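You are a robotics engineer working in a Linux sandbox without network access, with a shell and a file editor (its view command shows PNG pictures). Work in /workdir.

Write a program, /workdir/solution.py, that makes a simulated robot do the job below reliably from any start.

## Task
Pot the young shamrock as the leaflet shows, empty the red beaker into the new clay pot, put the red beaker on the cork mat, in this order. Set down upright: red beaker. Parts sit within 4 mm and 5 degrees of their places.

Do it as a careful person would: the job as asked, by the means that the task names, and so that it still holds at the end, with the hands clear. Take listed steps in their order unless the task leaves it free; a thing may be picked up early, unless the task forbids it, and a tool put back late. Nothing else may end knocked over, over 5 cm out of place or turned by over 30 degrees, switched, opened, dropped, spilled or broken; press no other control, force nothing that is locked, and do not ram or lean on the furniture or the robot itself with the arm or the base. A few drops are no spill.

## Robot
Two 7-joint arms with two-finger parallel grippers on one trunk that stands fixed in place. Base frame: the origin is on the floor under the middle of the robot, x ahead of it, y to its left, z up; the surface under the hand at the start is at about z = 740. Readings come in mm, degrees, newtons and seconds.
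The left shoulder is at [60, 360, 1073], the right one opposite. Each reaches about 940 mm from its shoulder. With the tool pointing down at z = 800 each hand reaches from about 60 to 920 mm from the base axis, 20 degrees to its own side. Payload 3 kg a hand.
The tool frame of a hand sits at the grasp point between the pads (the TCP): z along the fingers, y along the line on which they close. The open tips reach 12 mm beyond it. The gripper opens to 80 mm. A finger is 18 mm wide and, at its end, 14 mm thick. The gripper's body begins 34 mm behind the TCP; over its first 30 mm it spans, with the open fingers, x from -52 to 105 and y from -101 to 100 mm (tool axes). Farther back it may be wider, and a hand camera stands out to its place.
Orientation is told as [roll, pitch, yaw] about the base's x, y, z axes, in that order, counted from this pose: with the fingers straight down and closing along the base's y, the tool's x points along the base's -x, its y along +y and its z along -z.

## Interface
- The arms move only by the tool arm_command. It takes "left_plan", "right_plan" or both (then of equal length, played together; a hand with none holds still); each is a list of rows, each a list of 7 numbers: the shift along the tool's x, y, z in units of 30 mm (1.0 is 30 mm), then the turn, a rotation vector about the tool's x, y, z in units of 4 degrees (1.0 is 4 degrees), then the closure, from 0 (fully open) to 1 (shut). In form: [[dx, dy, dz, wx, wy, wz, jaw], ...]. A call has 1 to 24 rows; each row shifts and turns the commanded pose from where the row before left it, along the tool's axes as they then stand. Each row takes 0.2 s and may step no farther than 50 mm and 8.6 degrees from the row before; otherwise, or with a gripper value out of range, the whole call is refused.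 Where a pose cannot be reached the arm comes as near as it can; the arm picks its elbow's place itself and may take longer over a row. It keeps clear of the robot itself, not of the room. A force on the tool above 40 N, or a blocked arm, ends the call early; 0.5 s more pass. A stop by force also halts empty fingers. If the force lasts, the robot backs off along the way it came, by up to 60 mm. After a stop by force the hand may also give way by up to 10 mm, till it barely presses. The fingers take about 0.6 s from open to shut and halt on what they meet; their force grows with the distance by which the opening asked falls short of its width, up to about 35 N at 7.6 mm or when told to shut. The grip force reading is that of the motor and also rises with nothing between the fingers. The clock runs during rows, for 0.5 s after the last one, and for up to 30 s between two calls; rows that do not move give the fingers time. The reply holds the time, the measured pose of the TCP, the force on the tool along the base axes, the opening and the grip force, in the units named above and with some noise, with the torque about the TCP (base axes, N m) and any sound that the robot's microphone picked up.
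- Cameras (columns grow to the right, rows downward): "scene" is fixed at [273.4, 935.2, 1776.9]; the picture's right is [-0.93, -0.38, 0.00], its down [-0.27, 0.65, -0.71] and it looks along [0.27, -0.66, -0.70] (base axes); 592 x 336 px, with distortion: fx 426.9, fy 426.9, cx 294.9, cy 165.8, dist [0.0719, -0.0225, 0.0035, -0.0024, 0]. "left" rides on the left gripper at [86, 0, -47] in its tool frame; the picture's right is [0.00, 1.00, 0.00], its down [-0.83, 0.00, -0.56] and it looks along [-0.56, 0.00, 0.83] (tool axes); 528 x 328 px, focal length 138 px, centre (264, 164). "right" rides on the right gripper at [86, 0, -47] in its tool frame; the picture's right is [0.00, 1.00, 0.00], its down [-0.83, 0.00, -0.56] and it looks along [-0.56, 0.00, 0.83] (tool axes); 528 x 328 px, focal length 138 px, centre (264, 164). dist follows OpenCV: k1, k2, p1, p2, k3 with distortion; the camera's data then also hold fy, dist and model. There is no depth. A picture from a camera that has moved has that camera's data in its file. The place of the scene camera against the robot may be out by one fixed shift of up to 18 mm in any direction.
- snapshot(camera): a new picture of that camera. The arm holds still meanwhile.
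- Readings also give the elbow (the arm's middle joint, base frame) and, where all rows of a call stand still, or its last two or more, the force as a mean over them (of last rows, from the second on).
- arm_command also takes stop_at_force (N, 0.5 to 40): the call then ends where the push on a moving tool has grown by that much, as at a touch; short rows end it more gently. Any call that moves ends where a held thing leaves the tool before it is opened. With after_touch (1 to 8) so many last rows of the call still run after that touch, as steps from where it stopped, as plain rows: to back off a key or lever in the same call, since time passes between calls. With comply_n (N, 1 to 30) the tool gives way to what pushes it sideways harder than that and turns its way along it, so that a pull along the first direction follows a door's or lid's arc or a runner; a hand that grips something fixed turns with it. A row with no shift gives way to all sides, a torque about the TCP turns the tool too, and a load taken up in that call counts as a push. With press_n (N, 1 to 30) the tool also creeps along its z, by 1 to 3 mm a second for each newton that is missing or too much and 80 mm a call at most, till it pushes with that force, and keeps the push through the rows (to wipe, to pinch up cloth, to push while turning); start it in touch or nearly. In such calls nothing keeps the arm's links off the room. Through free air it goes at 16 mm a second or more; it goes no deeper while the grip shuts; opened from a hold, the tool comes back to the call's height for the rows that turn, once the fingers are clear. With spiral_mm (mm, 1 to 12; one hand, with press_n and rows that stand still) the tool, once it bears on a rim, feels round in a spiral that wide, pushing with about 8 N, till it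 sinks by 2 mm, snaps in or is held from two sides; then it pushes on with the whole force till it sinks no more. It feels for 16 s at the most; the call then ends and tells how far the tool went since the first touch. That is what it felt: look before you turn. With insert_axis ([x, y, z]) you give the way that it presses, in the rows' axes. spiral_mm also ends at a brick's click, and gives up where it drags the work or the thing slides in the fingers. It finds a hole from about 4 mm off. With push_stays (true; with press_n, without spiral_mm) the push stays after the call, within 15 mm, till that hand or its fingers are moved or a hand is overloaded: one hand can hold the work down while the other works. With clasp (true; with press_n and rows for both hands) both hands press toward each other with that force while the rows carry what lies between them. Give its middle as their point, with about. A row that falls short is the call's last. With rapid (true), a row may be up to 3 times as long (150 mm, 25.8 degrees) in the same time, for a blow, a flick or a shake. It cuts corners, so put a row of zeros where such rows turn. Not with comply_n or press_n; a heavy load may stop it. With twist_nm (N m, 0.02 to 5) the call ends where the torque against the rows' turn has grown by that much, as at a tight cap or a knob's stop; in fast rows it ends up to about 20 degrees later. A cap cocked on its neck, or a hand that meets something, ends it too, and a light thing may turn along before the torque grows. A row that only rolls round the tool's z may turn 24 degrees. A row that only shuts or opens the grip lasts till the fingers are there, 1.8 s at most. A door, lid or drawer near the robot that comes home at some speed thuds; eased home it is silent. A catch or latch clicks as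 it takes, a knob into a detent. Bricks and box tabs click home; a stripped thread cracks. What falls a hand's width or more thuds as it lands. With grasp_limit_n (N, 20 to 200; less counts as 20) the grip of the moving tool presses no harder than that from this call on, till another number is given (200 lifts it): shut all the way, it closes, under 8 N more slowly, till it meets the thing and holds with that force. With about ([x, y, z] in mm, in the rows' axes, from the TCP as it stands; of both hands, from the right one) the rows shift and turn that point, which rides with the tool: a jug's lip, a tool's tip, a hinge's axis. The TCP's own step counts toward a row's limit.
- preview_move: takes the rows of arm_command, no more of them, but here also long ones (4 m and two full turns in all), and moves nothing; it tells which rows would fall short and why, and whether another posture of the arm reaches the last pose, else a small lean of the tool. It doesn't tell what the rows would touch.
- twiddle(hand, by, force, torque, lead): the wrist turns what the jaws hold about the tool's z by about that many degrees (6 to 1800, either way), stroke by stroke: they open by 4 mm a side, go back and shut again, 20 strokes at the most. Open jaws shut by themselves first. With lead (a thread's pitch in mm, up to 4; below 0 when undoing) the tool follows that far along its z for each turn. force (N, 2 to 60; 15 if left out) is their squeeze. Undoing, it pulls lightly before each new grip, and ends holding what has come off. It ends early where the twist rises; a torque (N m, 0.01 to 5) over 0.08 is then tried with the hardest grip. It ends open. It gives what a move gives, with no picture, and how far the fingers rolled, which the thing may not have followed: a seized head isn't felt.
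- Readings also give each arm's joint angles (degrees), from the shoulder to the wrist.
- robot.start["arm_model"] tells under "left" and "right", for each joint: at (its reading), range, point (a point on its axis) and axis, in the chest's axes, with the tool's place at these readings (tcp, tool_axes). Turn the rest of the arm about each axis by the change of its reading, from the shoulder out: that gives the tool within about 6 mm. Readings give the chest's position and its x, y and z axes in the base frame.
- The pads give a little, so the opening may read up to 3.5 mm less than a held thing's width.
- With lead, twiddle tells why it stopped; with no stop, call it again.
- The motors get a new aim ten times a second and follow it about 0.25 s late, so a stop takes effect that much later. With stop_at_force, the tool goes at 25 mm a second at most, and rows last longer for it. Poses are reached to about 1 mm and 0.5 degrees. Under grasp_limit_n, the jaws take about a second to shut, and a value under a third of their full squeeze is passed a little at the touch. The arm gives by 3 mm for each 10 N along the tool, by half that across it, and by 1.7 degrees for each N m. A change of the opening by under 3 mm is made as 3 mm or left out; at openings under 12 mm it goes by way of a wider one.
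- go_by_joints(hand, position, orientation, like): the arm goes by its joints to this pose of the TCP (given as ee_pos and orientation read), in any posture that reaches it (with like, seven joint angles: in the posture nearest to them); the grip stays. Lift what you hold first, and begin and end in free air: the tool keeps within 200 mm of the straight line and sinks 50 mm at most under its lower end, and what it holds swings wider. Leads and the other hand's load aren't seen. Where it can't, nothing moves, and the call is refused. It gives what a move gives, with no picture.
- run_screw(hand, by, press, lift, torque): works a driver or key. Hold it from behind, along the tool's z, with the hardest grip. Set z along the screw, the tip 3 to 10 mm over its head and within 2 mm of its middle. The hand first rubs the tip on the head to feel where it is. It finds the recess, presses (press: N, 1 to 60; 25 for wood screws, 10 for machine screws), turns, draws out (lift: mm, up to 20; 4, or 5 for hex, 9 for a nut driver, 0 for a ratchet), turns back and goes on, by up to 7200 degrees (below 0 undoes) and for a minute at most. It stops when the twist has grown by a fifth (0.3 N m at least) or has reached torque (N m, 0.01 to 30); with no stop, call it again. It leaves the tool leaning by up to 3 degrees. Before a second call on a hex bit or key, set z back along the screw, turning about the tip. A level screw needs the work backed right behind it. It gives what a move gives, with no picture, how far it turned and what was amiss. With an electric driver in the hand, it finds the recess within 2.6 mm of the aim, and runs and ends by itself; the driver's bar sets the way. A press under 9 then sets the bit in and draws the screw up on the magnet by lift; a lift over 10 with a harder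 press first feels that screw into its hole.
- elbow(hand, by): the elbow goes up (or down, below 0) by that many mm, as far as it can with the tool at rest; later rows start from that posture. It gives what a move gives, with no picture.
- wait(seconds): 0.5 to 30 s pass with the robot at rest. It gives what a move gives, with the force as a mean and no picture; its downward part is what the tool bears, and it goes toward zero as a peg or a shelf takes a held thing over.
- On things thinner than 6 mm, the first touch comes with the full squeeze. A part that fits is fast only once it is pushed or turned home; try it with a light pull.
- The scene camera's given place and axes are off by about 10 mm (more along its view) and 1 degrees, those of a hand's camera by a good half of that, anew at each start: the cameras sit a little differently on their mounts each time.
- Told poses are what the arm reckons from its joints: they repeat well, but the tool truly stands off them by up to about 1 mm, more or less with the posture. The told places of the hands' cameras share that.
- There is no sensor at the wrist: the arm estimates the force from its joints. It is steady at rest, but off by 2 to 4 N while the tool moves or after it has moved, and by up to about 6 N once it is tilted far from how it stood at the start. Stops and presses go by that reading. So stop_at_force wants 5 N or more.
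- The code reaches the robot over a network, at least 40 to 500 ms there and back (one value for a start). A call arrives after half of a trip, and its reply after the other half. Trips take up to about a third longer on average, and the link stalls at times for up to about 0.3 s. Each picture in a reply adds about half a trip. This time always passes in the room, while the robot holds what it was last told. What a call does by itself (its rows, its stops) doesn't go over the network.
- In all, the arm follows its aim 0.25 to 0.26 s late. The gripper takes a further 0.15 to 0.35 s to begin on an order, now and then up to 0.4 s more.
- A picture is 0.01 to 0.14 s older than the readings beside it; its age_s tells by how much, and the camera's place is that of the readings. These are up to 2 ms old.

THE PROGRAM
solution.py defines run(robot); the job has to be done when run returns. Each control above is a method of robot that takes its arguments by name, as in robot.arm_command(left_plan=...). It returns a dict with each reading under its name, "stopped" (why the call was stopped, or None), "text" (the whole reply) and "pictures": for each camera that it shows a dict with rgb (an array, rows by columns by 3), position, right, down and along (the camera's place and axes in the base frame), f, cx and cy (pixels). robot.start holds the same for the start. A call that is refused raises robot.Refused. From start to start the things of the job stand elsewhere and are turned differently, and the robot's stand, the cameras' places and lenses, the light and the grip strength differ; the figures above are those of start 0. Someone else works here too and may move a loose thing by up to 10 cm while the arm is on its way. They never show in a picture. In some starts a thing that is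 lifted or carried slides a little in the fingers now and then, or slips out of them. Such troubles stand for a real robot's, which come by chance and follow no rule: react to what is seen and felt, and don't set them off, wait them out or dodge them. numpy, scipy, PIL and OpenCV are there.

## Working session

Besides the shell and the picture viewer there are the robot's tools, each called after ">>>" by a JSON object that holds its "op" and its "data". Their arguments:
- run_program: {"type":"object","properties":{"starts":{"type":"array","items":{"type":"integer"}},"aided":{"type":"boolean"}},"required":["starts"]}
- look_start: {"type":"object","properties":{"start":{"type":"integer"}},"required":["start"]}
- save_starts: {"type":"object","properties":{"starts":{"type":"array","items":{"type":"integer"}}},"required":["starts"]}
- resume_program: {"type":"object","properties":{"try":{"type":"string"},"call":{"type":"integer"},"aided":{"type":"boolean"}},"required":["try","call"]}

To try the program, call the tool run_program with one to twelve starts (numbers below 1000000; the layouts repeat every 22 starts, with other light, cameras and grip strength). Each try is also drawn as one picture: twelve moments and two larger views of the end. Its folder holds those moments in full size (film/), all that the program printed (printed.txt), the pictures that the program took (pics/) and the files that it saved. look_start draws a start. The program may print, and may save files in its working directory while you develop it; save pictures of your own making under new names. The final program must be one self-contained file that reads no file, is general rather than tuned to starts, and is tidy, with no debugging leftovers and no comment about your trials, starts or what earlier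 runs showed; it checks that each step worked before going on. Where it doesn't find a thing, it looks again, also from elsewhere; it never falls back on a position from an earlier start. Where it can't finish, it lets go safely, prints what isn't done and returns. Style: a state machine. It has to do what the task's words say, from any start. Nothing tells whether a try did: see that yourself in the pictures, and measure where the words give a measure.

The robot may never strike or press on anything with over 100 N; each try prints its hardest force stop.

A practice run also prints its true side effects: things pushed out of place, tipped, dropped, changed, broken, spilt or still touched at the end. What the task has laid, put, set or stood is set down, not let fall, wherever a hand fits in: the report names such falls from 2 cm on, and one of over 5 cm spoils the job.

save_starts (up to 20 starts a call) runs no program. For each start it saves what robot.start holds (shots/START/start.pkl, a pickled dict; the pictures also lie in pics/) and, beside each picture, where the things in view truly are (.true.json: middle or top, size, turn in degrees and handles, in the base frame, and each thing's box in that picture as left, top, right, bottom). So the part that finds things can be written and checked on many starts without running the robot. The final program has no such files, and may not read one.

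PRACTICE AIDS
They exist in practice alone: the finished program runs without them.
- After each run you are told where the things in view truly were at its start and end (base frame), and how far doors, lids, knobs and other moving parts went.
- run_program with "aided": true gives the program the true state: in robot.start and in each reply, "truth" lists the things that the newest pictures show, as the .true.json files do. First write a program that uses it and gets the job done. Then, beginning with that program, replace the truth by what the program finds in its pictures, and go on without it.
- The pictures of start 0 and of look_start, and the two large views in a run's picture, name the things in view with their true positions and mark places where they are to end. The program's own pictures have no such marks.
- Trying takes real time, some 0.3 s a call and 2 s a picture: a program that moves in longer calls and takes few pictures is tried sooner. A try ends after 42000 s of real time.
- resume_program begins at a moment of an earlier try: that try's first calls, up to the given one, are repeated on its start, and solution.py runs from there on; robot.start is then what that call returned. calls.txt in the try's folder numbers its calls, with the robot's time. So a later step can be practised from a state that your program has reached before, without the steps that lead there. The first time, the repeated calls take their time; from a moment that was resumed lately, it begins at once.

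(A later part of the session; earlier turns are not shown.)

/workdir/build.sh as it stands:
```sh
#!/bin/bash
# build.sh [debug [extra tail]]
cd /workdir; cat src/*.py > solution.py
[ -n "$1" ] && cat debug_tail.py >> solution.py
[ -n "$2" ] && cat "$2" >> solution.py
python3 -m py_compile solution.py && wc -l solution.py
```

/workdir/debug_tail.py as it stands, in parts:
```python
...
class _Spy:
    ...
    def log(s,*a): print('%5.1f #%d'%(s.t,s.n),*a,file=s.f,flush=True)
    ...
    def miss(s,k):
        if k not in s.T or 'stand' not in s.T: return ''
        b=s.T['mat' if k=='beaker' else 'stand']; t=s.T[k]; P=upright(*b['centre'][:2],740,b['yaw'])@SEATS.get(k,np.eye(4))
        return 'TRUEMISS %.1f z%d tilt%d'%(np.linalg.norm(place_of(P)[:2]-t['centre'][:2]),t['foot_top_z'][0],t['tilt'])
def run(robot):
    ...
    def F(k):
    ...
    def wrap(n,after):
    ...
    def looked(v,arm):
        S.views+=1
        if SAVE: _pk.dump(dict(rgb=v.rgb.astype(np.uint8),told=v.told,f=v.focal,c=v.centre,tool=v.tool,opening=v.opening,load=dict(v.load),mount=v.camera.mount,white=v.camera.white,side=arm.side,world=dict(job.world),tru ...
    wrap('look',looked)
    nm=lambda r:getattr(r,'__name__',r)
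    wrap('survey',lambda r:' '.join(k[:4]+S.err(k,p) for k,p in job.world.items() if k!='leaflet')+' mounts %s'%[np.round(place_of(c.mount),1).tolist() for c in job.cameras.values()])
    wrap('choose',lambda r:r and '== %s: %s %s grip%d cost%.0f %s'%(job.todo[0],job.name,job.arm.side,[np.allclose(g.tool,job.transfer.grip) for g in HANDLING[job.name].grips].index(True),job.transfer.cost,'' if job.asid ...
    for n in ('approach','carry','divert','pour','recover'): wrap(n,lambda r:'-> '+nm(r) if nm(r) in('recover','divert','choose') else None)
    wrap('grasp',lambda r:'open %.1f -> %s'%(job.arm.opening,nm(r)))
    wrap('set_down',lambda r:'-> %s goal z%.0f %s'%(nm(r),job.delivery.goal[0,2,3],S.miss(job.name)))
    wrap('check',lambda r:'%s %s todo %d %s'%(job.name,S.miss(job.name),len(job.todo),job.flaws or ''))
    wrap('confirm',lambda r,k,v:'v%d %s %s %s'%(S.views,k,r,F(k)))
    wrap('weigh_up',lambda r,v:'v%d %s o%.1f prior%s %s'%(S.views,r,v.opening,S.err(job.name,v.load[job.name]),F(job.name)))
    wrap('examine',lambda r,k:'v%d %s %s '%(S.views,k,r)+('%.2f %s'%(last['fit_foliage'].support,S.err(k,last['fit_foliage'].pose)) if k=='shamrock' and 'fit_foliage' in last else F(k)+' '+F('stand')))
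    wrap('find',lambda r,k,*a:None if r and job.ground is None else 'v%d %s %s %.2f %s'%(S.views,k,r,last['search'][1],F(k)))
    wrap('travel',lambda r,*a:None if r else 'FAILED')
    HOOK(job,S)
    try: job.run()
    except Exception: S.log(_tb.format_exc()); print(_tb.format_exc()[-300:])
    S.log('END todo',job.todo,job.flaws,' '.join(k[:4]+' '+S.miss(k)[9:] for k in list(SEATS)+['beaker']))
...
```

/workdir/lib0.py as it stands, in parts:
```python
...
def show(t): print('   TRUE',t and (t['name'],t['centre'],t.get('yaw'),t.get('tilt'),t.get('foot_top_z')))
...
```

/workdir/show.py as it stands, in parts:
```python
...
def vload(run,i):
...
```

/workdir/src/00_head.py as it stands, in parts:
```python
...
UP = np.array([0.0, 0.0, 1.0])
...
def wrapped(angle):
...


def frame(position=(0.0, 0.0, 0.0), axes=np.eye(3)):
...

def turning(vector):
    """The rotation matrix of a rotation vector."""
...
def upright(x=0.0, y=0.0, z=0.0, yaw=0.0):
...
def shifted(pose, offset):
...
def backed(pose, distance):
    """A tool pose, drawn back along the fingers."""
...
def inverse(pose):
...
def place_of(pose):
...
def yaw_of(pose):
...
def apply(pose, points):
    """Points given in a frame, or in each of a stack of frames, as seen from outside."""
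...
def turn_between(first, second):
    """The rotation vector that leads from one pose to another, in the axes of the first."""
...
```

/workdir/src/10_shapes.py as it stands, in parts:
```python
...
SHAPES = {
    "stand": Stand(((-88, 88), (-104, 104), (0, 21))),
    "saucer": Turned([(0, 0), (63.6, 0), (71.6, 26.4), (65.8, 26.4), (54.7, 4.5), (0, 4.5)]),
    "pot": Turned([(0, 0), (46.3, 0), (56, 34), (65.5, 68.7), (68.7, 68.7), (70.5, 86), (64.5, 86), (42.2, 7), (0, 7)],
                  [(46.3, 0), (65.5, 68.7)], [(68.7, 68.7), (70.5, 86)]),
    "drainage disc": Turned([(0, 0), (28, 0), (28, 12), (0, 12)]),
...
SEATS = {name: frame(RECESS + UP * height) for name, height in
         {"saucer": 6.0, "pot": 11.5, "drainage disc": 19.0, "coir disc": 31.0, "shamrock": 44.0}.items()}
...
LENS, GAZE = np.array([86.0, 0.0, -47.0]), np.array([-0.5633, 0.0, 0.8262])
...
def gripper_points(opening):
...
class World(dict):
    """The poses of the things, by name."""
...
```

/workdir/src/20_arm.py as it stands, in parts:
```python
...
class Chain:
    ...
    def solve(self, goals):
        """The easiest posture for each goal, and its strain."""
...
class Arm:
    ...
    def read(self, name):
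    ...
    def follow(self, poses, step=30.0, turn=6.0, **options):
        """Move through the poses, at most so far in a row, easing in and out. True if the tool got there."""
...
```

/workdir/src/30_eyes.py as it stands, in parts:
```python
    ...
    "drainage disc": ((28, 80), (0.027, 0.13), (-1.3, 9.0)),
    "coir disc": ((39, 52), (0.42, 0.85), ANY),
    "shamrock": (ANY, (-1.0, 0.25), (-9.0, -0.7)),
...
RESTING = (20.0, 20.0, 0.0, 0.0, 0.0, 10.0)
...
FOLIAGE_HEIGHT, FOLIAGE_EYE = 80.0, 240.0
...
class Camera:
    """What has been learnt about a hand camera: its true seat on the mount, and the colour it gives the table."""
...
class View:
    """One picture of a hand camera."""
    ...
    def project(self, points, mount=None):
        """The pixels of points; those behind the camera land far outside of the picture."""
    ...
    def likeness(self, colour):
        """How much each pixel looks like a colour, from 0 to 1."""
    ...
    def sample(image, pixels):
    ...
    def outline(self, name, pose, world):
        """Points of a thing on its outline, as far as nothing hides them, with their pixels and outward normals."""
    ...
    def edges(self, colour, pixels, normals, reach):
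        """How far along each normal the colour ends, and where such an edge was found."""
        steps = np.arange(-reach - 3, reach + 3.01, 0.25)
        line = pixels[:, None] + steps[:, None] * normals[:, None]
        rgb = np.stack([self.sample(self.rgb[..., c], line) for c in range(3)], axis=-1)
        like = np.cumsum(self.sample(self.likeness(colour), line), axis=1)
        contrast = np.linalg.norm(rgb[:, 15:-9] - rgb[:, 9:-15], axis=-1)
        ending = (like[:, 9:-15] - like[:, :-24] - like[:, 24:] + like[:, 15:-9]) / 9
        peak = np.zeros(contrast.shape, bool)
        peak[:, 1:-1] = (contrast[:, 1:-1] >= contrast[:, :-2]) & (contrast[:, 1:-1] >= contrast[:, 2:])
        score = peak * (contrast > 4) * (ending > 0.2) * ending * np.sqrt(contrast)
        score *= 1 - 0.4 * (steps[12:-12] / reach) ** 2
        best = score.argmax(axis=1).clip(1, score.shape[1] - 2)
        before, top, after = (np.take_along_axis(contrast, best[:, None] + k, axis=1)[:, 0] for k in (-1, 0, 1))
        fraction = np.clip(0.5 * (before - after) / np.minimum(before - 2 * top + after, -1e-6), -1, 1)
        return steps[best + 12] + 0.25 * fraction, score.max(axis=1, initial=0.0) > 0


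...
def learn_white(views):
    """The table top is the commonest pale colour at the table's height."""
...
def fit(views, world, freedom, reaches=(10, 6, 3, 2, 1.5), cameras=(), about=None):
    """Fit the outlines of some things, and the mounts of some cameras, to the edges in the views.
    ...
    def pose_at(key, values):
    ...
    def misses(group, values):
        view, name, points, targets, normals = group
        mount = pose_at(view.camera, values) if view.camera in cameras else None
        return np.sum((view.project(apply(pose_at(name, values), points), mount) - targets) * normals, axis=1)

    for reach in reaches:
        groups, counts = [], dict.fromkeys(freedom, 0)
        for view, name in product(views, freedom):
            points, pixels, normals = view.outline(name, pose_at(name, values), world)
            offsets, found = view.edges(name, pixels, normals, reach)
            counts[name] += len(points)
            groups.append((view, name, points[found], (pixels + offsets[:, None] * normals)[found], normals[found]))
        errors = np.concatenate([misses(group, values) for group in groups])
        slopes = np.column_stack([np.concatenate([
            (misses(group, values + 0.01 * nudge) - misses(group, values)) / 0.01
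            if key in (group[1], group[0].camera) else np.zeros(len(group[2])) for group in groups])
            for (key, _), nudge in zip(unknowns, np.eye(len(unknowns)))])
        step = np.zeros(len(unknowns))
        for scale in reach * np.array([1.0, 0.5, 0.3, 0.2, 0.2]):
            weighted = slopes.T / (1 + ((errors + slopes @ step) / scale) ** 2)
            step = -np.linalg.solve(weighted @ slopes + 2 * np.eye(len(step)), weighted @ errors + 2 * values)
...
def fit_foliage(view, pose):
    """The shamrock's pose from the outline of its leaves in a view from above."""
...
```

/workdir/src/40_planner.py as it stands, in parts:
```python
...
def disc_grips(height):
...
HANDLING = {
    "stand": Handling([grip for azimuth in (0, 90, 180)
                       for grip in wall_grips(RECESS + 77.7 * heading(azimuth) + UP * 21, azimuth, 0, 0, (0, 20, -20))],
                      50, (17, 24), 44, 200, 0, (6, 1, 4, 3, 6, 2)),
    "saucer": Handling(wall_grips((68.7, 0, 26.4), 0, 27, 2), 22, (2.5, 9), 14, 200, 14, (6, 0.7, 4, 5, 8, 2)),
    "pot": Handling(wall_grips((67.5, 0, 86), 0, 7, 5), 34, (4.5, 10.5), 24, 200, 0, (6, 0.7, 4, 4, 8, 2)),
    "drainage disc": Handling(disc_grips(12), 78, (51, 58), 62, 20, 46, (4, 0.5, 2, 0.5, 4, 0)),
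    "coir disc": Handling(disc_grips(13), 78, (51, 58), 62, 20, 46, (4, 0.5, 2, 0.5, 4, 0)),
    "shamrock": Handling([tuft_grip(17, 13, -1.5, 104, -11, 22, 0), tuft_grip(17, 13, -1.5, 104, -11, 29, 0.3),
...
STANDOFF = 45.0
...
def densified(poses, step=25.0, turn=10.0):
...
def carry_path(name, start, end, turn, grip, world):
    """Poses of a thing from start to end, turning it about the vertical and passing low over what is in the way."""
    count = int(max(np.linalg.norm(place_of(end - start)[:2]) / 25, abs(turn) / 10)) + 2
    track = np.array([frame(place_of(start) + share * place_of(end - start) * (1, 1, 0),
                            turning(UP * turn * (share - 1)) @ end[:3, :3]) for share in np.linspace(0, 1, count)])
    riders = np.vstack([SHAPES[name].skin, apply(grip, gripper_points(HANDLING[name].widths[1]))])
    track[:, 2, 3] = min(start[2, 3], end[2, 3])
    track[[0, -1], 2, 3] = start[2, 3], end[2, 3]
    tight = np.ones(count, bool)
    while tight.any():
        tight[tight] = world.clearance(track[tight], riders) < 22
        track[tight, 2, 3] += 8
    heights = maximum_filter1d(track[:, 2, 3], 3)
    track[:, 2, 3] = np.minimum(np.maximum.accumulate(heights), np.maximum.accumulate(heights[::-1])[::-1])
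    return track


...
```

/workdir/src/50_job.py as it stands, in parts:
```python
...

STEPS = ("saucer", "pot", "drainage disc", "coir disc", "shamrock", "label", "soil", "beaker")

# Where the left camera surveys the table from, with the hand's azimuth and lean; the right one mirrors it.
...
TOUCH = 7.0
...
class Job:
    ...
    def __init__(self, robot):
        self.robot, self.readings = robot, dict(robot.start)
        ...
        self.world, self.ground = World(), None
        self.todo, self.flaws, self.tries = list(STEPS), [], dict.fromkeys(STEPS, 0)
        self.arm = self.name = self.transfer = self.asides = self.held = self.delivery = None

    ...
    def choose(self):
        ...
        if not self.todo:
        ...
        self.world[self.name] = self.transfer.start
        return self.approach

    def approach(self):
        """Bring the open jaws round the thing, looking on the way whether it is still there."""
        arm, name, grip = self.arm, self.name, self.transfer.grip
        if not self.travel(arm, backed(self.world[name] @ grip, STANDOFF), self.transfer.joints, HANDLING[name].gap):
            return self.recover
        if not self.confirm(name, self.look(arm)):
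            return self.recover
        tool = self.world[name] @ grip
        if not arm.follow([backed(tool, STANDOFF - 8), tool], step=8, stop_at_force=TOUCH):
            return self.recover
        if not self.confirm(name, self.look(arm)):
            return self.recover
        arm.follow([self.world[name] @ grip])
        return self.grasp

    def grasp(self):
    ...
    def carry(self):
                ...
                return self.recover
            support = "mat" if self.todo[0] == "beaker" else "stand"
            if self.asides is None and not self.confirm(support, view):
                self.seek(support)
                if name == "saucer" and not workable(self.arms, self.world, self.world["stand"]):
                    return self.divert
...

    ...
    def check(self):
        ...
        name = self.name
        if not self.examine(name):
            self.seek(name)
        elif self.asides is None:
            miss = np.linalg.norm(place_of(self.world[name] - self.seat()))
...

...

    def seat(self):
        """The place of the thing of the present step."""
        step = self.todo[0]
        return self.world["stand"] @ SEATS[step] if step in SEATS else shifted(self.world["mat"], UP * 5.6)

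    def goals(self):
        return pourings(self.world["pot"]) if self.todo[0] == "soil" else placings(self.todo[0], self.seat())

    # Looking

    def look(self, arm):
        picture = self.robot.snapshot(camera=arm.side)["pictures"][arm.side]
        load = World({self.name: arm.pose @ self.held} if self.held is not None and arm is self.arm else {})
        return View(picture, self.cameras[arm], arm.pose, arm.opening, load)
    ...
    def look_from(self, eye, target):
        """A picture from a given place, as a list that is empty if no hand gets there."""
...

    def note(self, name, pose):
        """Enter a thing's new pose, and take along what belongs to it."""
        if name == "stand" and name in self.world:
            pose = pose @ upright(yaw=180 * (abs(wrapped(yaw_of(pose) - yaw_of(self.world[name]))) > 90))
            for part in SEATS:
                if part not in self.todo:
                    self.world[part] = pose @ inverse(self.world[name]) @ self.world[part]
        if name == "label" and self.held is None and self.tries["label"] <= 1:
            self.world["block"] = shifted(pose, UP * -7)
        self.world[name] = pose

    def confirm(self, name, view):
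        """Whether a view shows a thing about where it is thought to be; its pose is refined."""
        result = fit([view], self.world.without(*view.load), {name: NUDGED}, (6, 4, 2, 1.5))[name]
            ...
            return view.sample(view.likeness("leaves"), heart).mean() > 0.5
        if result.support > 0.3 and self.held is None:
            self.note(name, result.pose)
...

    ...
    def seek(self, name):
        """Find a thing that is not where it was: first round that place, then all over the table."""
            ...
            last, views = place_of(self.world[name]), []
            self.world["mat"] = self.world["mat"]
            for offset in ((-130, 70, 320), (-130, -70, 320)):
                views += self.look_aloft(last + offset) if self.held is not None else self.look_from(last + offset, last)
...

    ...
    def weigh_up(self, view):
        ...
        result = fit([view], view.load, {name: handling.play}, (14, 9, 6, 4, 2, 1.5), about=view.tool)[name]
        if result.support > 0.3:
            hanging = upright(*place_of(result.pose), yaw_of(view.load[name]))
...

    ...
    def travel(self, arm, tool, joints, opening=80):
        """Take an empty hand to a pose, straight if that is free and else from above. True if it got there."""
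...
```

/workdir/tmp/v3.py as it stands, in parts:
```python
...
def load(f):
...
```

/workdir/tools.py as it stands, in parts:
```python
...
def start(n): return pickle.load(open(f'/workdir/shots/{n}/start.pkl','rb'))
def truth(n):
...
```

View /workdir/tmp/a.png

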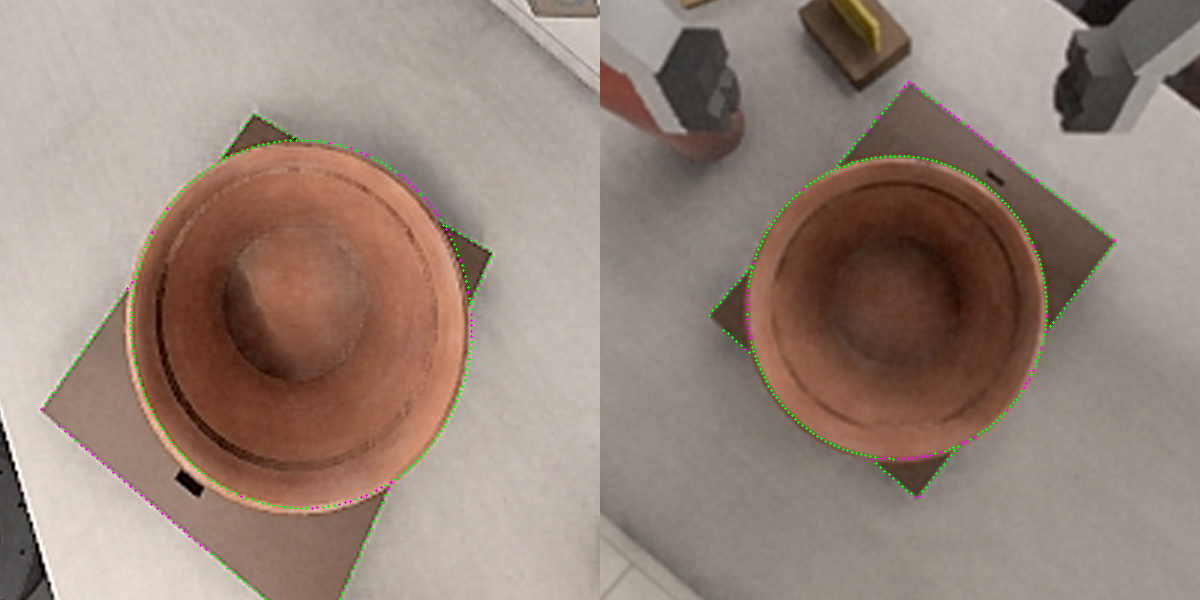

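```bash
cd /workdir; cat > ed.py <<'E'
def sub(f,*pairs):
    p='/workdir/'+f; s=open(p).read()
    for a,b in zip(pairs[::2],pairs[1::2]):
        assert s.count(a)==1,(s.count(a),a[:80]); s=s.replace(a,b)
    open(p,'w').write(s)
def method(f,name,new):
    import re
    p='/workdir/'+f; s=open(p).read()
    m=list(re.finditer(r'^( *)def %s\(.*?(?=^\1(?:def |@|# |class |[A-Z_]+ = )|^\S|\Z)'%name,s,re.S|re.M)); assert len(m)==1,(name,len(m))
    old=m[0].group(0); tail=old[len(old.rstrip('\n')):]
    open(p,'w').write(s[:m[0].start()]+(new.strip('\n')+tail if new else '')+s[m[0].end():])
E
python3 - <<'E'
from ed import *
sub('src/30_eyes.py','''    "coir disc": ((39, 52)''','''    "pale": ((10, 90), (-1.0, 0.4), (-1.3, 9.0)),
    "coir disc": ((39, 52)''',
'''        like = np.cumsum(self.sample(self.likeness(colour), line), axis=1)
''','''        colours = (colour, "pale") if colour == "drainage disc" else (colour,)
        like = np.cumsum(np.mean([self.sample(self.likeness(each), line) for each in colours], axis=0), axis=1)
''',
'''        view, name, points, targets, normals = group
''','''        view, name, points, targets, normals = group
''',
'''            offsets, found = view.edges(name, pixels, normals, reach)
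            counts[name] += len(points)
            groups.append((view, name, points[found], (pixels + offsets[:, None] * normals)[found], normals[found]))
''','''            # From very near, a millimetre is more than a pixel and counts as the unit of error.
            zoom = np.maximum(1.0, view.focal / np.linalg.norm(apply(pose_at(name, values), points) - view.eye, axis=1))
            offsets, found = view.edges(name, pixels, normals, reach * (np.median(zoom) if len(zoom) else 1.0))
            counts[name] += len(points)
            targets = pixels + offsets[:, None] * normals
            groups.append((view, name, points[found], targets[found], (normals / zoom[:, None])[found]))
''')
sub('src/40_planner.py','14, 200, 14, (6','14, 200, 20, (6','''disc_grips(12), 78, (51, 58), 62, 20, 46, (4, 0.5, 2, 0.5, 4, 0)''','''disc_grips(12), 78, (51, 58), 62, 20, 46, (2, 0.3, 1, 0.1, 0.3, 0)''',
'''disc_grips(13), 78, (51, 58), 62, 20, 46, (4, 0.5, 2, 0.5, 4, 0)''','''disc_grips(13), 78, (51, 58), 62, 20, 46, (2, 0.3, 1, 0.1, 0.3, 0)''',
'maximum_filter1d(track[:, 2, 3], 3)','maximum_filter1d(track[:, 2, 3], 5)')
J='src/50_job.py'
method(J,'approach','''
    def approach(self):
        """Bring the open jaws round the thing by stages, looking at each whether it is still there."""
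        arm, name, grip = self.arm, self.name, self.transfer.grip
        before, opening = backed(grip, STANDOFF), HANDLING[name].gap
        rise = max(0.0, SHAPES[name].height + 12 - apply(before, gripper_points(opening))[:, 2].min())
        stages = densified([shifted(before, UP * rise), before, grip][rise < 5:], step=30)
        if not self.travel(arm, self.world[name] @ stages[0], self.transfer.joints, opening):
            return self.recover
        for stage in [*stages[1:], grip]:
            if not (self.confirm(name, self.look(arm))
                    and arm.follow([self.world[name] @ stage], step=10, stop_at_force=TOUCH)):
                return self.recover
        return self.grasp
''')
sub(J,'''            support = "mat" if self.todo[0] == "beaker" else "stand"
            if self.asides is None and not self.confirm(support, view):
                self.seek(support)
''','''            if self.asides is None and not self.confirm(BEARERS[self.todo[0]], view):
                self.seek("mat" if self.todo[0] == "beaker" else "stand")
''','''STEPS = ("saucer", "pot", "drainage disc", "coir disc", "shamrock", "label", "soil", "beaker")
''','''# The steps in their order, each with the thing that it is aimed at.
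BEARERS = {"saucer": "stand", "pot": "saucer", "drainage disc": "pot", "coir disc": "pot", "shamrock": "pot",
           "label": "stand", "soil": "pot", "beaker": "mat"}
''','list(STEPS), [], dict.fromkeys(STEPS, 0)','list(BEARERS), [], dict.fromkeys(BEARERS, 0)')
method(J,'seat','''
    def seat(self):
        """The place of the thing of the present step; the stack is kept to the middle of what is already in it."""
        step = self.todo[0]
        if step not in SEATS:
            return shifted(self.world["mat"], UP * SHAPES["mat"].height)
        seat = self.world["stand"] @ SEATS[step]
        centres = [place_of(seat)] + [place_of(self.world[part]) for part in self.placed() if step != "label"]
        return shifted(seat, ((np.min(centres, axis=0) + np.max(centres, axis=0)) / 2 - place_of(seat)) * (1, 1, 0))

    def placed(self):
        return [part for part in SEATS if part not in self.todo]
''')
method(J,'note','''
    def note(self, name, pose):
        """Enter a thing's new pose, and take along what belongs to it."""
        if name == "stand" and name in self.world:
            pose = pose @ upright(yaw=180 * (abs(wrapped(yaw_of(pose) - yaw_of(self.world[name]))) > 90))
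        stack = ["stand"] + self.placed()
        if name in stack and name in self.world:
            change = pose @ inverse(self.world[name])
            self.world.update({part: change @ self.world[part] for part in stack})
        if name == "label" and self.held is None and self.tries["label"] <= 1:
            self.world["block"] = shifted(pose, UP * -7)
        self.world[name] = pose
''')
sub(J,"if result.support > 0.3 and self.held is None:","if result.support > 0.3:")
method(J,'examine','''
    def examine(self, name, bearer=None):
        """Measure a thing, and the one that bears it, from close above. True if it is about where it was thought."""
        foot = place_of(self.world[name])
        eye = foot + UP * (FOLIAGE_EYE if name == "shamrock" else SHAPES[name].height + 190)
        for view in self.look_from(eye - 130 * self.world[name][:3, 1] * (name == "label"), foot):
            if bearer:
                self.confirm(bearer, view)
            result = (fit_foliage(view, self.world[name]) if name == "shamrock"
                      else fit([view], self.world, {name: RESTING})[name])
            if result.support > (0.6 if name == "shamrock" else 0.3):
                self.note(name, result.pose)
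                return True
        return False
''')
sub(J,'''        if not self.examine(name):
            self.seek(name)
        elif''','''        if not self.examine(name, BEARERS[name] if self.asides is None else None):
            self.seek(name)
        elif''','''            self.world["mat"] = self.world["mat"]
''','')
sub('debug_tail.py',"lambda r,k:'v%d %s %s '%(S.views,k,r)","lambda r,k,*a:'v%d %s %s '%(S.views,k,r)","else F(k)+' '+F('stand')","else F(k)",
"return 'TRUEMISS %.1f z%d tilt%d'%(np.linalg.norm(place_of(P)[:2]-t['centre'][:2]),","return 'TRUEMISS (%.1f,%.1f) z%d tilt%d'%(*((t['centre']-place_of(P))@P[:3,:3])[:2],",
"wrap('grasp',lambda r:'open %.1f -> %s'%(job.arm.opening,nm(r)))","""def slid():
        t=S.T.get(job.name); n=inverse(job.transfer.grip); h={'shamrock':23}.get(job.name,SHAPES[job.name].height/2)
        return np.round(apply(inverse(job.arm.pose),np.array([t['centre']]))[0]-apply(n,UP[None]*h)[0],1) if t else ''
    wrap('grasp',lambda r:'open %.1f -> %s intool %s'%(job.arm.opening,nm(r),slid()))""")
E
cat > lg.sh <<'E'
#!/bin/bash
# lg.sh runprefix : condensed logs
for d in /workdir/runs/$1*; do echo "### $(basename $d)"; grep -v -E "${2:-confirm .* True|weigh_up v[0-9]+ True|examine .* True|STOP arm_command stopped in row .*changed by as much|set_down -> check|grasp open .* carry}" $d/log.txt | sed 's/^ *[0-9.]* //; s/TRUEMISS //; s/ (.s cpu)//; s/  */ /g' | cut -c1-${3:-150}; done
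E
chmod +x lg.sh; ./build.sh debug
```

```text
1422 solution.py
```

>>> {"op": "run_program", "data": {"starts": [4,3,2,7], "aided": true}}

```text
start 4: the program ran to its end; ended at 193 s after 122 calls; force stops 0; side effects: none; picture: runs/037_start4/film.png
truly, at the start (base frame, mm): wooden pot stand middle [677.0, 42.0, 750.0], turned -63.0 degrees; yellow name label middle [623.0, -138.0, 769.0], turned -99.0 degrees; glazed saucer middle [651.0, 270.0, 753.0], turned -168.0 degrees; new clay pot middle [854.0, 396.0, 783.0], turned 87.0 degrees; drainage disc middle [583.0, 439.0, 746.0], turned -116.0 degrees; coir disc middle [717.0, 411.0, 747.0], turned 50.0 degrees; young shamrock middle [745.0, -314.0, 763.0], turned 125.0 degrees; red beaker middle [787.0, -162.0, 810.0], turned 85.0 degrees; cork mat top [589.0, -290.0, 745.0], turned -87.0 degrees; first young leaf tuft middle [722.0, -296.0, 830.0], turned to 0.0 degrees (shut -45.0, open 60.0); second young leaf tuft middle [723.0, -330.0, 834.0], turned to 0.0 degrees (shut -45.0, open 60.0); fifth young leaf tuft middle [754.0, -288.0, 834.0], turned to 0.0 degrees (shut -45.0, open 60.0); third young leaf tuft middle [754.0, -338.0, 838.0], turned to 0.0 degrees (shut -45.0, open 60.0); fourth young leaf tuft middle [772.0, -314.0, 836.0], turned to 0.0 degrees (shut -45.0, open 60.0); little label block middle [623.0, -138.0, 750.0], turned -99.0 degrees; cork mat middle [589.0, -290.0, 743.0], turned -87.0 degrees
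truly, at the end (base frame, mm): wooden pot stand middle [677.0, 42.0, 750.0], turned -63.0 degrees; yellow name label middle [623.0, -138.0, 769.0], turned -99.0 degrees; glazed saucer middle [690.0, 48.0, 759.0], turned 159.0 degrees; new clay pot middle [690.0, 50.0, 795.0], turned 53.0 degrees; coir disc middle [686.0, 52.0, 777.0], turned -24.0 degrees; young shamrock middle [745.0, -314.0, 763.0], turned 125.0 degrees; red beaker middle [787.0, -162.0, 810.0], turned 85.0 degrees; cork mat top [589.0, -290.0, 745.0], turned -87.0 degrees; little label block middle [623.0, -138.0, 750.0], turned -99.0 degrees; fifth young leaf tuft middle [754.0, -288.0, 834.0], turned to 0.0 degrees (shut -45.0, open 60.0); first young leaf tuft middle [722.0, -296.0, 830.0], turned to 0.0 degrees (shut -45.0, open 60.0); fourth young leaf tuft middle [772.0, -314.0, 836.0], turned to 0.0 degrees (shut -45.0, open 60.0); second young leaf tuft middle [723.0, -330.0, 834.0], turned to 0.0 degrees (shut -45.0, open 60.0); cork mat middle [589.0, -290.0, 743.0], turned -87.0 degrees; third young leaf tuft middle [754.0, -338.0, 838.0], turned to 0.0 degrees (shut -45.0, open 60.0); leaflet middle [1065.0, 14.0, 873.0], turned -83.0 degrees
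truly, parts that move: first young leaf tuft turns from -45 (shut) to 60 (open) degrees: 0 at the start, 0 to 0 on the way, 0 at the end; second young leaf tuft turns from -45 (shut) to 60 (open) degrees: 0 at the start, 0 to 0 on the way, 0 at the end; fifth young leaf tuft turns from -45 (shut) to 60 (open) degrees: 0 at the start, 0 to 0 on the way, 0 at the end; third young leaf tuft turns from -45 (shut) to 60 (open) degrees: 0 at the start, 0 to 0 on the way, 0 at the end; fourth young leaf tuft turns from -45 (shut) to 60 (open) degrees: 0 at the start, 0 to 0 on the way, 0 at the end
   ~^^^^^^^^
  File "solution.py", line 1072, in approach
    stages = densified([shifted(before, UP * rise), before, grip][rise < 5:], step=30)
                       ~~~~~~~~~~~~~~~~~~~~~~~~~~~~~~~~~~~~~~~~~~^^^^^^^^^^^
TypeError: slice indices must be integers or None or have an __index__ method

start 3: the program ran to its end; ended at 206 s after 118 calls; force stops 0; side effects: none; picture: runs/037_start3/film.png
truly, at the start (base frame, mm): wooden pot stand middle [741.0, 20.0, 750.0], turned -89.0 degrees; yellow name label middle [632.0, -127.0, 769.0], turned -100.0 degrees; glazed saucer middle [639.0, 271.0, 753.0], turned -81.0 degrees; new clay pot middle [852.0, 247.0, 783.0], turned -76.0 degrees; drainage disc middle [782.0, 441.0, 746.0], turned -102.0 degrees; coir disc middle [615.0, 434.0, 747.0], turned 7.0 degrees; young shamrock middle [670.0, -422.0, 763.0], turned 180.0 degrees; red beaker middle [753.0, -165.0, 810.0], turned 157.0 degrees; cork mat top [625.0, -265.0, 745.0], turned -118.0 degrees; fifth young leaf tuft middle [655.0, -400.0, 834.0], turned to 0.0 degrees (shut -45.0, open 60.0); fourth young leaf tuft middle [686.0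, -401.0, 836.0], turned to 0.0 degrees (shut -45.0, open 60.0); first young leaf tuft middle [642.0, -430.0, 830.0], turned to 0.0 degrees (shut -45.0, open 60.0); third young leaf tuft middle [695.0, -429.0, 838.0], turned to 0.0 degrees (shut -45.0, open 60.0); second young leaf tuft middle [670.0, -450.0, 834.0], turned to 0.0 degrees (shut -45.0, open 60.0)
truly, at the end (base frame, mm): wooden pot stand middle [741.0, 20.0, 750.0], turned -89.0 degrees; yellow name label middle [632.0, -127.0, 769.0], turned -100.0 degrees; glazed saucer middle [758.0, 21.0, 759.0], turned -121.0 degrees; new clay pot middle [758.0, 21.0, 795.0], turned -72.0 degrees; coir disc middle [757.0, 23.0, 777.0], turned -52.0 degrees; young shamrock middle [670.0, -422.0, 763.0], turned 180.0 degrees; red beaker middle [753.0, -165.0, 810.0], turned 157.0 degrees; cork mat top [625.0, -265.0, 745.0], turned -118.0 degrees; leaflet middle [1082.0, 75.0, 873.0], turned -86.0 degrees; little label block middle [632.0, -127.0, 750.0], turned -100.0 degrees; first young leaf tuft middle [642.0, -430.0, 830.0], turned to 0.0 degrees (shut -45.0, open 60.0); fifth young leaf tuft middle [655.0, -400.0, 834.0], turned to 0.0 degrees (shut -45.0, open 60.0); second young leaf tuft middle [670.0, -450.0, 834.0], turned to 0.0 degrees (shut -45.0, open 60.0); fourth young leaf tuft middle [686.0, -401.0, 836.0], turned to 0.0 degrees (shut -45.0, open 60.0); cork mat middle [625.0, -265.0, 743.0], turned -118.0 degrees
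truly, parts that move: fifth young leaf tuft turns from -45 (shut) to 60 (open) degrees: 0 at the start, 0 to 0 on the way, 0 at the end; fourth young leaf tuft turns from -45 (shut) to 60 (open) degrees: 0 at the start, 0 to 0 on the way, 0 at the end; first young leaf tuft turns from -45 (shut) to 60 (open) degrees: 0 at the start, 0 to 0 on the way, 0 at the end; third young leaf tuft turns from -45 (shut) to 60 (open) degrees: 0 at the start, 0 to 0 on the way, 0 at the end; second young leaf tuft turns from -45 (shut) to 60 (open) degrees: 0 at the start, 0 to 0 on the way, 0 at the end
   ~^^^^^^^^
  File "solution.py", line 1072, in approach
    stages = densified([shifted(before, UP * rise), before, grip][rise < 5:], step=30)
                       ~~~~~~~~~~~~~~~~~~~~~~~~~~~~~~~~~~~~~~~~~~^^^^^^^^^^^
TypeError: slice indices must be integers or None or have an __index__ method

start 2: the program ran to its end; ended at 351 s after 214 calls; force stops 0; side effects: none; picture: runs/037_start2/film.png
truly, at the start (base frame, mm): wooden pot stand middle [787.0, 32.0, 750.0], turned 7.0 degrees; yellow name label middle [623.0, -75.0, 769.0], turned -109.0 degrees; glazed saucer middle [629.0, 288.0, 753.0], turned 36.0 degrees; new clay pot middle [857.0, 389.0, 783.0], turned 113.0 degrees; drainage disc middle [569.0, 468.0, 746.0], turned 135.0 degrees; coir disc middle [691.0, 504.0, 747.0], turned -70.0 degrees; young shamrock middle [805.0, -151.0, 763.0], turned 12.0 degrees; red beaker middle [783.0, -391.0, 810.0], turned 35.0 degrees; cork mat top [647.0, -246.0, 745.0], turned -43.0 degrees; third young leaf tuft middle [780.0, -150.0, 838.0], turned to 0.0 degrees (shut -45.0, open 60.0); fourth young leaf tuft middle [794.0, -176.0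, 836.0], turned to 0.0 degrees (shut -45.0, open 60.0); cork mat middle [647.0, -246.0, 743.0], turned -43.0 degrees; fifth young leaf tuft middle [825.0, -170.0, 834.0], turned to 0.0 degrees (shut -45.0, open 60.0); second young leaf tuft middle [799.0, -124.0, 834.0], turned to 0.0 degrees (shut -45.0, open 60.0); first young leaf tuft middle [831.0, -138.0, 830.0], turned to 0.0 degrees (shut -45.0, open 60.0); little label block middle [623.0, -75.0, 750.0], turned -109.0 degrees
truly, at the end (base frame, mm): wooden pot stand middle [787.0, 31.0, 750.0], turned 7.0 degrees; yellow name label middle [623.0, -75.0, 769.0], turned -109.0 degrees; glazed saucer middle [786.0, 45.0, 759.0], turned 45.0 degrees; new clay pot middle [783.0, 46.0, 795.0], turned 92.0 degrees; coir disc middle [781.0, 45.0, 777.0], turned -124.0 degrees; young shamrock middle [805.0, -151.0, 763.0], turned 12.0 degrees; red beaker middle [783.0, -391.0, 810.0], turned 35.0 degrees; cork mat top [647.0, -246.0, 745.0], turned -43.0 degrees; second young leaf tuft middle [799.0, -124.0, 834.0], turned to 0.0 degrees (shut -45.0, open 60.0); leaflet middle [1034.0, 51.0, 873.0], turned -82.0 degrees; first young leaf tuft middle [831.0, -138.0, 830.0], turned to 0.0 degrees (shut -45.0, open 60.0); third young leaf tuft middle [780.0, -150.0, 838.0], turned to 0.0 degrees (shut -45.0, open 60.0); fifth young leaf tuft middle [825.0, -170.0, 834.0], turned to 0.0 degrees (shut -45.0, open 60.0); fourth young leaf tuft middle [794.0, -176.0, 836.0], turned to 0.0 degrees (shut -45.0, open 60.0); little label block middle [623.0, -75.0, 750.0], turned -109.0 degrees; cork mat middle [647.0, -246.0, 743.0], turned -43.0 degrees
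truly, parts that move: third young leaf tuft turns from -45 (shut) to 60 (open) degrees: 0 at the start, 0 to 0 on the way, 0 at the end; fourth young leaf tuft turns from -45 (shut) to 60 (open) degrees: 0 at the start, 0 to 0 on the way, 0 at the end; fifth young leaf tuft turns from -45 (shut) to 60 (open) degrees: 0 at the start, 0 to 0 on the way, 0 at the end; second young leaf tuft turns from -45 (shut) to 60 (open) degrees: 0 at the start, 0 to 0 on the way, 0 at the end; first young leaf tuft turns from -45 (shut) to 60 (open) degrees: 0 at the start, 0 to 0 on the way, 0 at the end
   ~^^^^^^^^
  File "solution.py", line 1072, in approach
    stages = densified([shifted(before, UP * rise), before, grip][rise < 5:], step=30)
                       ~~~~~~~~~~~~~~~~~~~~~~~~~~~~~~~~~~~~~~~~~~^^^^^^^^^^^
TypeError: slice indices must be integers or None or have an __index__ method

start 7: the program ran to its end; ended at 234 s after 120 calls; force stops 0; side effects: none; picture: runs/037_start7/film.png
truly, at the start (base frame, mm): wooden pot stand middle [790.0, 17.0, 750.0], turned -84.0 degrees; yellow name label middle [616.0, -98.0, 769.0], turned -112.0 degrees; glazed saucer middle [758.0, 406.0, 753.0], turned 171.0 degrees; new clay pot middle [734.0, 223.0, 783.0], turned -177.0 degrees; drainage disc middle [604.0, 92.0, 746.0], turned 88.0 degrees; coir disc middle [615.0, 495.0, 747.0], turned -107.0 degrees; young shamrock middle [840.0, -154.0, 763.0], turned 45.0 degrees; red beaker middle [663.0, -397.0, 810.0], turned 152.0 degrees; cork mat top [588.0, -211.0, 745.0], turned 91.0 degrees; cork mat middle [588.0, -211.0, 743.0], turned 91.0 degrees; third young leaf tuft middle [818.0, -166.0, 838.0], turned to 0.0 degrees (shut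 -45.0, open 60.0); fourth young leaf tuft middle [844.0, -180.0, 836.0], turned to 0.0 degrees (shut -45.0, open 60.0); second young leaf tuft middle [820.0, -135.0, 834.0], turned to 0.0 degrees (shut -45.0, open 60.0); little label block middle [616.0, -98.0, 750.0], turned -112.0 degrees
truly, at the end (base frame, mm): wooden pot stand middle [790.0, 17.0, 750.0], turned -84.0 degrees; yellow name label middle [616.0, -98.0, 769.0], turned -112.0 degrees; glazed saucer middle [807.0, 17.0, 759.0], turned 178.0 degrees; new clay pot middle [806.0, 16.0, 795.0], turned -139.0 degrees; coir disc middle [806.0, 14.0, 777.0], turned 77.0 degrees; young shamrock middle [840.0, -154.0, 763.0], turned 45.0 degrees; red beaker middle [663.0, -397.0, 810.0], turned 152.0 degrees; cork mat top [588.0, -211.0, 745.0], turned 91.0 degrees; second young leaf tuft middle [820.0, -135.0, 834.0], turned to 0.0 degrees (shut -45.0, open 60.0); first young leaf tuft middle [854.0, -128.0, 830.0], turned to 0.0 degrees (shut -45.0, open 60.0); third young leaf tuft middle [818.0, -166.0, 838.0], turned to 0.0 degrees (shut -45.0, open 60.0); fifth young leaf tuft middle [867.0, -159.0, 834.0], turned to 0.0 degrees (shut -45.0, open 60.0); fourth young leaf tuft middle [844.0, -180.0, 836.0], turned to 0.0 degrees (shut -45.0, open 60.0); little label block middle [616.0, -98.0, 750.0], turned -112.0 degrees; leaflet middle [1053.0, -53.0, 873.0], turned -80.0 degrees; cork mat middle [588.0, -211.0, 743.0], turned 91.0 degrees
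truly, parts that move: third young leaf tuft turns from -45 (shut) to 60 (open) degrees: 0 at the start, 0 to 0 on the way, 0 at the end; fourth young leaf tuft turns from -45 (shut) to 60 (open) degrees: 0 at the start, 0 to 0 on the way, 0 at the end; second young leaf tuft turns from -45 (shut) to 60 (open) degrees: 0 at the start, 0 to 0 on the way, 0 at the end; first young leaf tuft turns from -45 (shut) to 60 (open) degrees: 0 at the start, 0 to 0 on the way, 0 at the end; fifth young leaf tuft turns from -45 (shut) to 60 (open) degrees: 0 at the start, 0 to 0 on the way, 0 at the end
   ~^^^^^^^^
  File "solution.py", line 1072, in approach
    stages = densified([shifted(before, UP * rise), before, grip][rise < 5:], step=30)
                       ~~~~~~~~~~~~~~~~~~~~~~~~~~~~~~~~~~~~~~~~~~^^^^^^^^^^^
TypeError: slice indices must be integers or None or have an __index__ method
```

```bash
cd /workdir; sed -i 's/\[rise < 5:\]/[int(rise < 5):]/' src/50_job.py; ./lg.sh 037 'confirm .* True|weigh_up v[0-9]+ True|examine .* True|set_down -> check|survey|File|Trace|~|state =|try:|stages|TypeE|^$|END|return r|t0=' 130
```

```text
### 037_start2
#26 choose == saucer: saucer left grip1 cost7 
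#38 grasp open 6.5 -> carry intool [-2.5 1.5 2.4] 
#48 check saucer (0.7,-2.0) z746 tilt0 todo 7 
#48 choose == pot: pot left grip0 cost2 
#56 grasp open 10.5 -> recover intool [ 0.1 -2.3 0.1] 
#62 find v23 pot True 0.62 s0.61/188 e(-0.9,0.7,0.0) 
#62 recover -> choose 
#62 choose == pot: pot left grip0 cost2 
#70 grasp open 10.5 -> recover intool [ 1.1 -2.2 0.4] 
#76 find v28 pot True 0.62 s0.64/196 e(-0.3,-0.1,0.0) 
#76 recover -> choose 
#76 choose == pot: pot left grip0 cost2 
#84 grasp open 10.5 -> recover intool [ 0.5 -2.6 -0.5] 
#90 find v33 pot True 0.62 s0.62/190 e(0.1,0.1,0.0) 
#90 recover -> choose 
#90 choose == pot: pot left grip0 cost2 
#100 grasp open 9.6 -> carry intool [ 0.4 -8.7 9.9] 
#108 confirm v39 saucer False s0.00/0 e(-1.2,-0.3,0.2) 
#108 check pot (-2.1,-0.6) z752 tilt0 todo 6 
#108 choose == drainage disc: drainage disc left grip1 cost9 
#117 confirm v42 drainage disc False s0.18/26 e(-1.2,1.9,0.0) 
#117 approach -> recover 
#122 find v44 drainage disc True 0.90 s0.80/78 e(-3.7,0.5,0.0) 
#122 recover -> choose 
#122 choose == drainage disc: drainage disc left grip3 cost9 
#128 confirm v47 drainage disc False s0.28/42 e(-0.2,-1.2,0.0) 
#128 approach -> recover 
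#133 find v49 drainage disc True 0.90 s0.86/88 e(-2.8,0.4,0.0) 
#133 recover -> choose 
#133 choose == drainage disc: drainage disc left grip3 cost9 
#143 grasp open 53.6 -> carry intool [-0.2 0.6 -0.1] 
#157 check drainage disc (-1.0,0.2) z759 tilt0 todo 5 
#157 choose == coir disc: coir disc left grip0 cost7 
#166 confirm v59 coir disc False s0.27/39 e(-1.6,4.3,-0.5) 
#166 approach -> recover 
#171 find v61 coir disc True 0.61 s0.97/98 e(-1.0,0.3,-0.5) 
#171 recover -> choose 
#171 choose == coir disc: coir disc left grip0 cost7 
#177 confirm v64 coir disc False s0.28/41 e(-1.4,0.7,-0.5) 
#177 approach -> recover 
#182 find v66 coir disc True 0.60 s0.81/83 e(-1.4,0.4,-0.5) 
#182 recover -> choose 
#182 choose == coir disc: coir disc left grip1 cost7 
#188 confirm v69 coir disc False s0.23/33 e(0.1,2.8,-0.5) 
#188 approach -> recover 
#193 find v71 coir disc True 0.61 s0.86/88 e(-1.2,0.3,-0.5) 
#193 recover -> choose 
#193 choose == coir disc: coir disc left grip1 cost7 
#203 grasp open 53.9 -> carry intool [ 3.7 0.4 -0.2] 
#214 check coir disc (-4.2,-1.4) z771 tilt0 todo 4 
#214 choose == shamrock: shamrock right grip2 cost5 
### 037_start3
#26 choose == saucer: saucer left grip0 cost6 
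#38 grasp open 6.5 -> carry intool [ 1.6 -1.4 1.5] 
#48 check saucer (-0.7,1.0) z746 tilt0 todo 7 
#48 choose == pot: pot left grip0 cost2 
#58 grasp open 5.8 -> carry intool [ 3.5 -0.6 1.8] 
#66 confirm v24 saucer False s0.00/0 e(-1.5,1.2,0.2) 
#66 check pot (-0.7,1.0) z752 tilt0 todo 6 
#66 choose == drainage disc: drainage disc left grip1 cost6 
#76 grasp open 53.7 -> carry intool [-0.7 -0.1 -0.4] 
#94 check drainage disc (-2.7,0.0) z759 tilt0 todo 5 
#94 choose == coir disc: coir disc left grip0 cost7 
#107 grasp open 53.7 -> carry intool [ 1.1 -0. 0.2] 
#118 check coir disc (-2.7,0.0) z771 tilt0 todo 4 
#118 choose == shamrock: shamrock right grip2 cost6 
### 037_start4
#26 choose == saucer: saucer left grip1 cost6 
#38 grasp open 5.1 -> carry intool [-1.4 2. 1.9] 
#48 check saucer (0.6,-1.7) z746 tilt0 todo 7 
#48 choose == pot: pot left grip1 cost3 
#58 grasp open 5.7 -> carry intool [-3. 1.7 1.1] 
#66 confirm v24 saucer False s0.00/0 e(-0.9,0.9,0.2) 
#66 check pot (-1.2,-0.8) z752 tilt0 todo 6 
#66 choose == drainage disc: drainage disc left grip1 cost8 
#76 grasp open 53.7 -> carry intool [ 1.3 -0.4 -0.3] 
#89 check drainage disc (-4.8,-1.2) z759 tilt0 todo 5 ['drainage disc: 4 mm off its place'] 
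#89 choose == coir disc: coir disc left grip0 cost5 
#93 MOVED coir disc [717.0, 411.0, 747.0] [63. 12. 0.] yaw -12.0 tilt 0 arm_command tcp [ -1. -1. 146.] -> [-1. -1. 57.]
#94 confirm v32 coir disc False s0.00/0 e(-66.1,-13.6,-0.5) 
#94 approach -> recover 
#99 find v34 coir disc True 0.73 s0.98/88 e(-0.8,0.4,-0.5) 
#99 recover -> choose 
#99 choose == coir disc: coir disc left grip1 cost5 
#109 grasp open 53.2 -> carry intool [ 0.5 0.5 -0.4] 
#122 check coir disc (-4.8,-3.4) z771 tilt0 todo 4 ['drainage disc: 4 mm off its place', 'coir disc: 4 mm off its place'] 
#122 choose == shamrock: shamrock right grip0 cost3 
### 037_start7
#26 choose == saucer: saucer left grip1 cost8 
#38 grasp open 6.5 -> carry intool [-1.8 1.1 0. ] 
#47 travel FAILED 
#51 check saucer (1.8,0.9) z746 tilt0 todo 7 
#51 choose == pot: pot left grip1 cost3 
#63 grasp open 7.2 -> carry intool [0.1 0.7 0.6] 
#71 confirm v24 saucer False s0.00/0 e(-1.2,-0.5,0.2) 
#71 check pot (2.7,-0.2) z752 tilt0 todo 6 
#71 choose == drainage disc: drainage disc left grip5 cost10 
#81 grasp open 53.6 -> carry intool [-0.2 -0.2 0.1] 
#93 check drainage disc (2.9,1.8) z759 tilt0 todo 5 
#93 choose == coir disc: coir disc left grip5 cost10 
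#106 grasp open 53.6 -> carry intool [-0.4 -0.2 0.1] 
#114 MOVED coir disc [808.0, 16.0, 802.0] [ -2. -2. -25.] yaw -2.0 tilt 0 arm_command tcp [-3. 0. 12.] -> [-3. 0. 12.]
#120 check coir disc (4.7,-0.4) z771 tilt0 todo 4 ['coir disc: 4 mm off its place'] 
#120 choose == shamrock: shamrock right grip2 cost5 
```

```bash
cd /workdir; cat > ev.py <<'E'
exec(open('/workdir/show.py').read().split("if __name__")[0])
import os,time
def runviews(run):
    n=len(glob.glob('/workdir/runs/%s/v*.pkl'%run)); return [vload(run,i) if i>10 else None for i in range(n+1)]
def tpose(k,t):
    return upright(*t['centre'][:2],round(t['foot_top_z'][0]) if k not in('pot',) or t['foot_top_z'][0]<745 else 751.5,t['yaw'])
def survey_views(run):
    V=[]; last=vload(run,11); ds=[pickle.load(open('/workdir/runs/%s/v%03d.pkl'%(run,i),'rb')) for i in range(1,11)]
    cams={'left':Camera(),'right':Camera()}
    for d in ds:
        T=d['told']; v=View(dict(rgb=d['rgb'],position=T[:3,3],right=T[:3,0],down=T[:3,1],along=T[:3,2],f=d['f'],cx=d['c'][0]+.5,cy=d['c'][1]+.5),cams[d['side']],d['tool'],d['opening']); v.side=d['side']; V.append(v)
    for c in cams.values(): c.white=learn_white([v for v in V if v.camera is c])
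    return V,cams,last.truth
E
cat > /tmp/q.py <<'E'
exec(open('/workdir/ev.py').read())
for run in ('037_start2','037_start3','037_start4','037_start7'):
    V=[v for v in runviews(run) if v]; 
    D=np.array([np.r_[apply(inverse(v.tool),place_of(v.told)[None])[0]-LENS, turn_between(v.tool@frame(axes=np.array([[0,1,0],[-.8262,0,-.5633],[-.5633,0,.8262]]).T),v.told)] for v in V])
    print(run,'told-tool mean',np.round(D.mean(0),2),'sd',np.round(D.std(0),2))
    # mount from close views with truth poses of resting things
    for side in ('left',):
        cam=[v for v in V if v.side==side][0].camera; m0=cam.mount.copy(); groups=[]
        for it,reach in enumerate((5,3,2,1.5)):
            rows=[];res=[]; per=[]
            for v in V:
                if v.side!=side or v.load: continue
                v.camera=cam
                W=World({k:tpose(k,t) for k,t in v.truth.items() if k in('saucer','pot','stand','coir disc','label','mat')})
                for k in W:
                    if np.linalg.norm(place_of(W[k])-v.eye)>300: continue
                    X,u,N=v.outline(k,W[k],World({**v.world,**W}))
                    if len(X)<30: continue
                    s,ok=v.edges(k,u,N,reach); P=apply(W[k],X[ok]); tg=(u+s[:,None]*N)[ok]; N=N[ok]
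                    f=lambda m,sh=0:np.sum((v.project(P+sh,m)-tg)*N,1)
                    r=f(cam.mount); J=[(f(cam.mount@frame(e[:3]*.01,turning(e[3:]*.01)))-r)/.01 for e in np.eye(6)]+[(f(cam.mount,e*.01)-r)/.01 for e in np.eye(3)]
                    rows.append(np.array(J).T); res.append(r)
            J=np.vstack(rows); r=np.concatenate(res); w=1/(1+(r/(reach*.4))**2)
            if it==0: off=np.zeros(3)
            d=-np.linalg.solve(J.T*w@J+1e-3*np.eye(9),J.T*w@r); cam.mount=cam.mount@frame(d[:3],turning(d[3:6]))
        E=inverse(m0)@cam.mount
        print('   survey mount',np.round(place_of(m0),1),np.round(turn_between(np.eye(4),m0),2),'better by',np.round(place_of(E),1),np.round(turn_between(np.eye(4),E),2),'world shift',np.round(d[6:],1),'rms',np.round(np.median(np.abs(r+J@d)),2),len(r))
E
python3 /tmp/q.py; python3 show.py k=2 crop=80 cols=4 037_start2 41:drai 42:drai 46:drai 47:drai 58:coir 59:coir 20:pot 36:pot
```

```text
037_start2 told-tool mean [ 0.37 -0.25  0.83  0.08 -0.02 -0.04] sd [0.66 1.02 0.42 0.04 0.05 0.05]
   survey mount [-2.7 -1.  -8.4] [-0.05  0.25  0.  ] better by [-1.3  0.2  0.1] [ 0.03  0.12 -0.02] world shift [-0.1 -0.2  0.1] rms 0.54 3749
037_start3 told-tool mean [ 0.37  0.12  0.62  0.07 -0.02 -0.02] sd [0.82 0.75 0.33 0.04 0.06 0.04]
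   survey mount [-2.   5.8 -7.6] [-0.27  0.8  -0.52] better by [-0.1  0.8  0.5] [ 0.2  -0.    0.01] world shift [-0.3  0.2 -0. ] rms 0.45 2638
037_start4 told-tool mean [ 0.2   0.84  0.43  0.12 -0.03  0.04] sd [0.41 0.64 0.4  0.06 0.05 0.05]
   survey mount [3.5 0.1 4.4] [-0.67 -0.32  0.31] better by [-0.8  0.2 -1.1] [ 0.06  0.2  -0.07] world shift [-0.2  0.   0. ] rms 0.47 3091
037_start7 told-tool mean [-0.67 -0.16  0.47  0.06  0.01 -0.04] sd [0.65 0.76 0.66 0.05 0.05 0.03]
   survey mount [-2.3  4.5  0.6] [ 0.22 -0.26  0.48] better by [-1.   1.6  0.3] [ 0.37  0.25 -0.13] world shift [-0.1 -0.4  0.1] rms 0.38 2304
```

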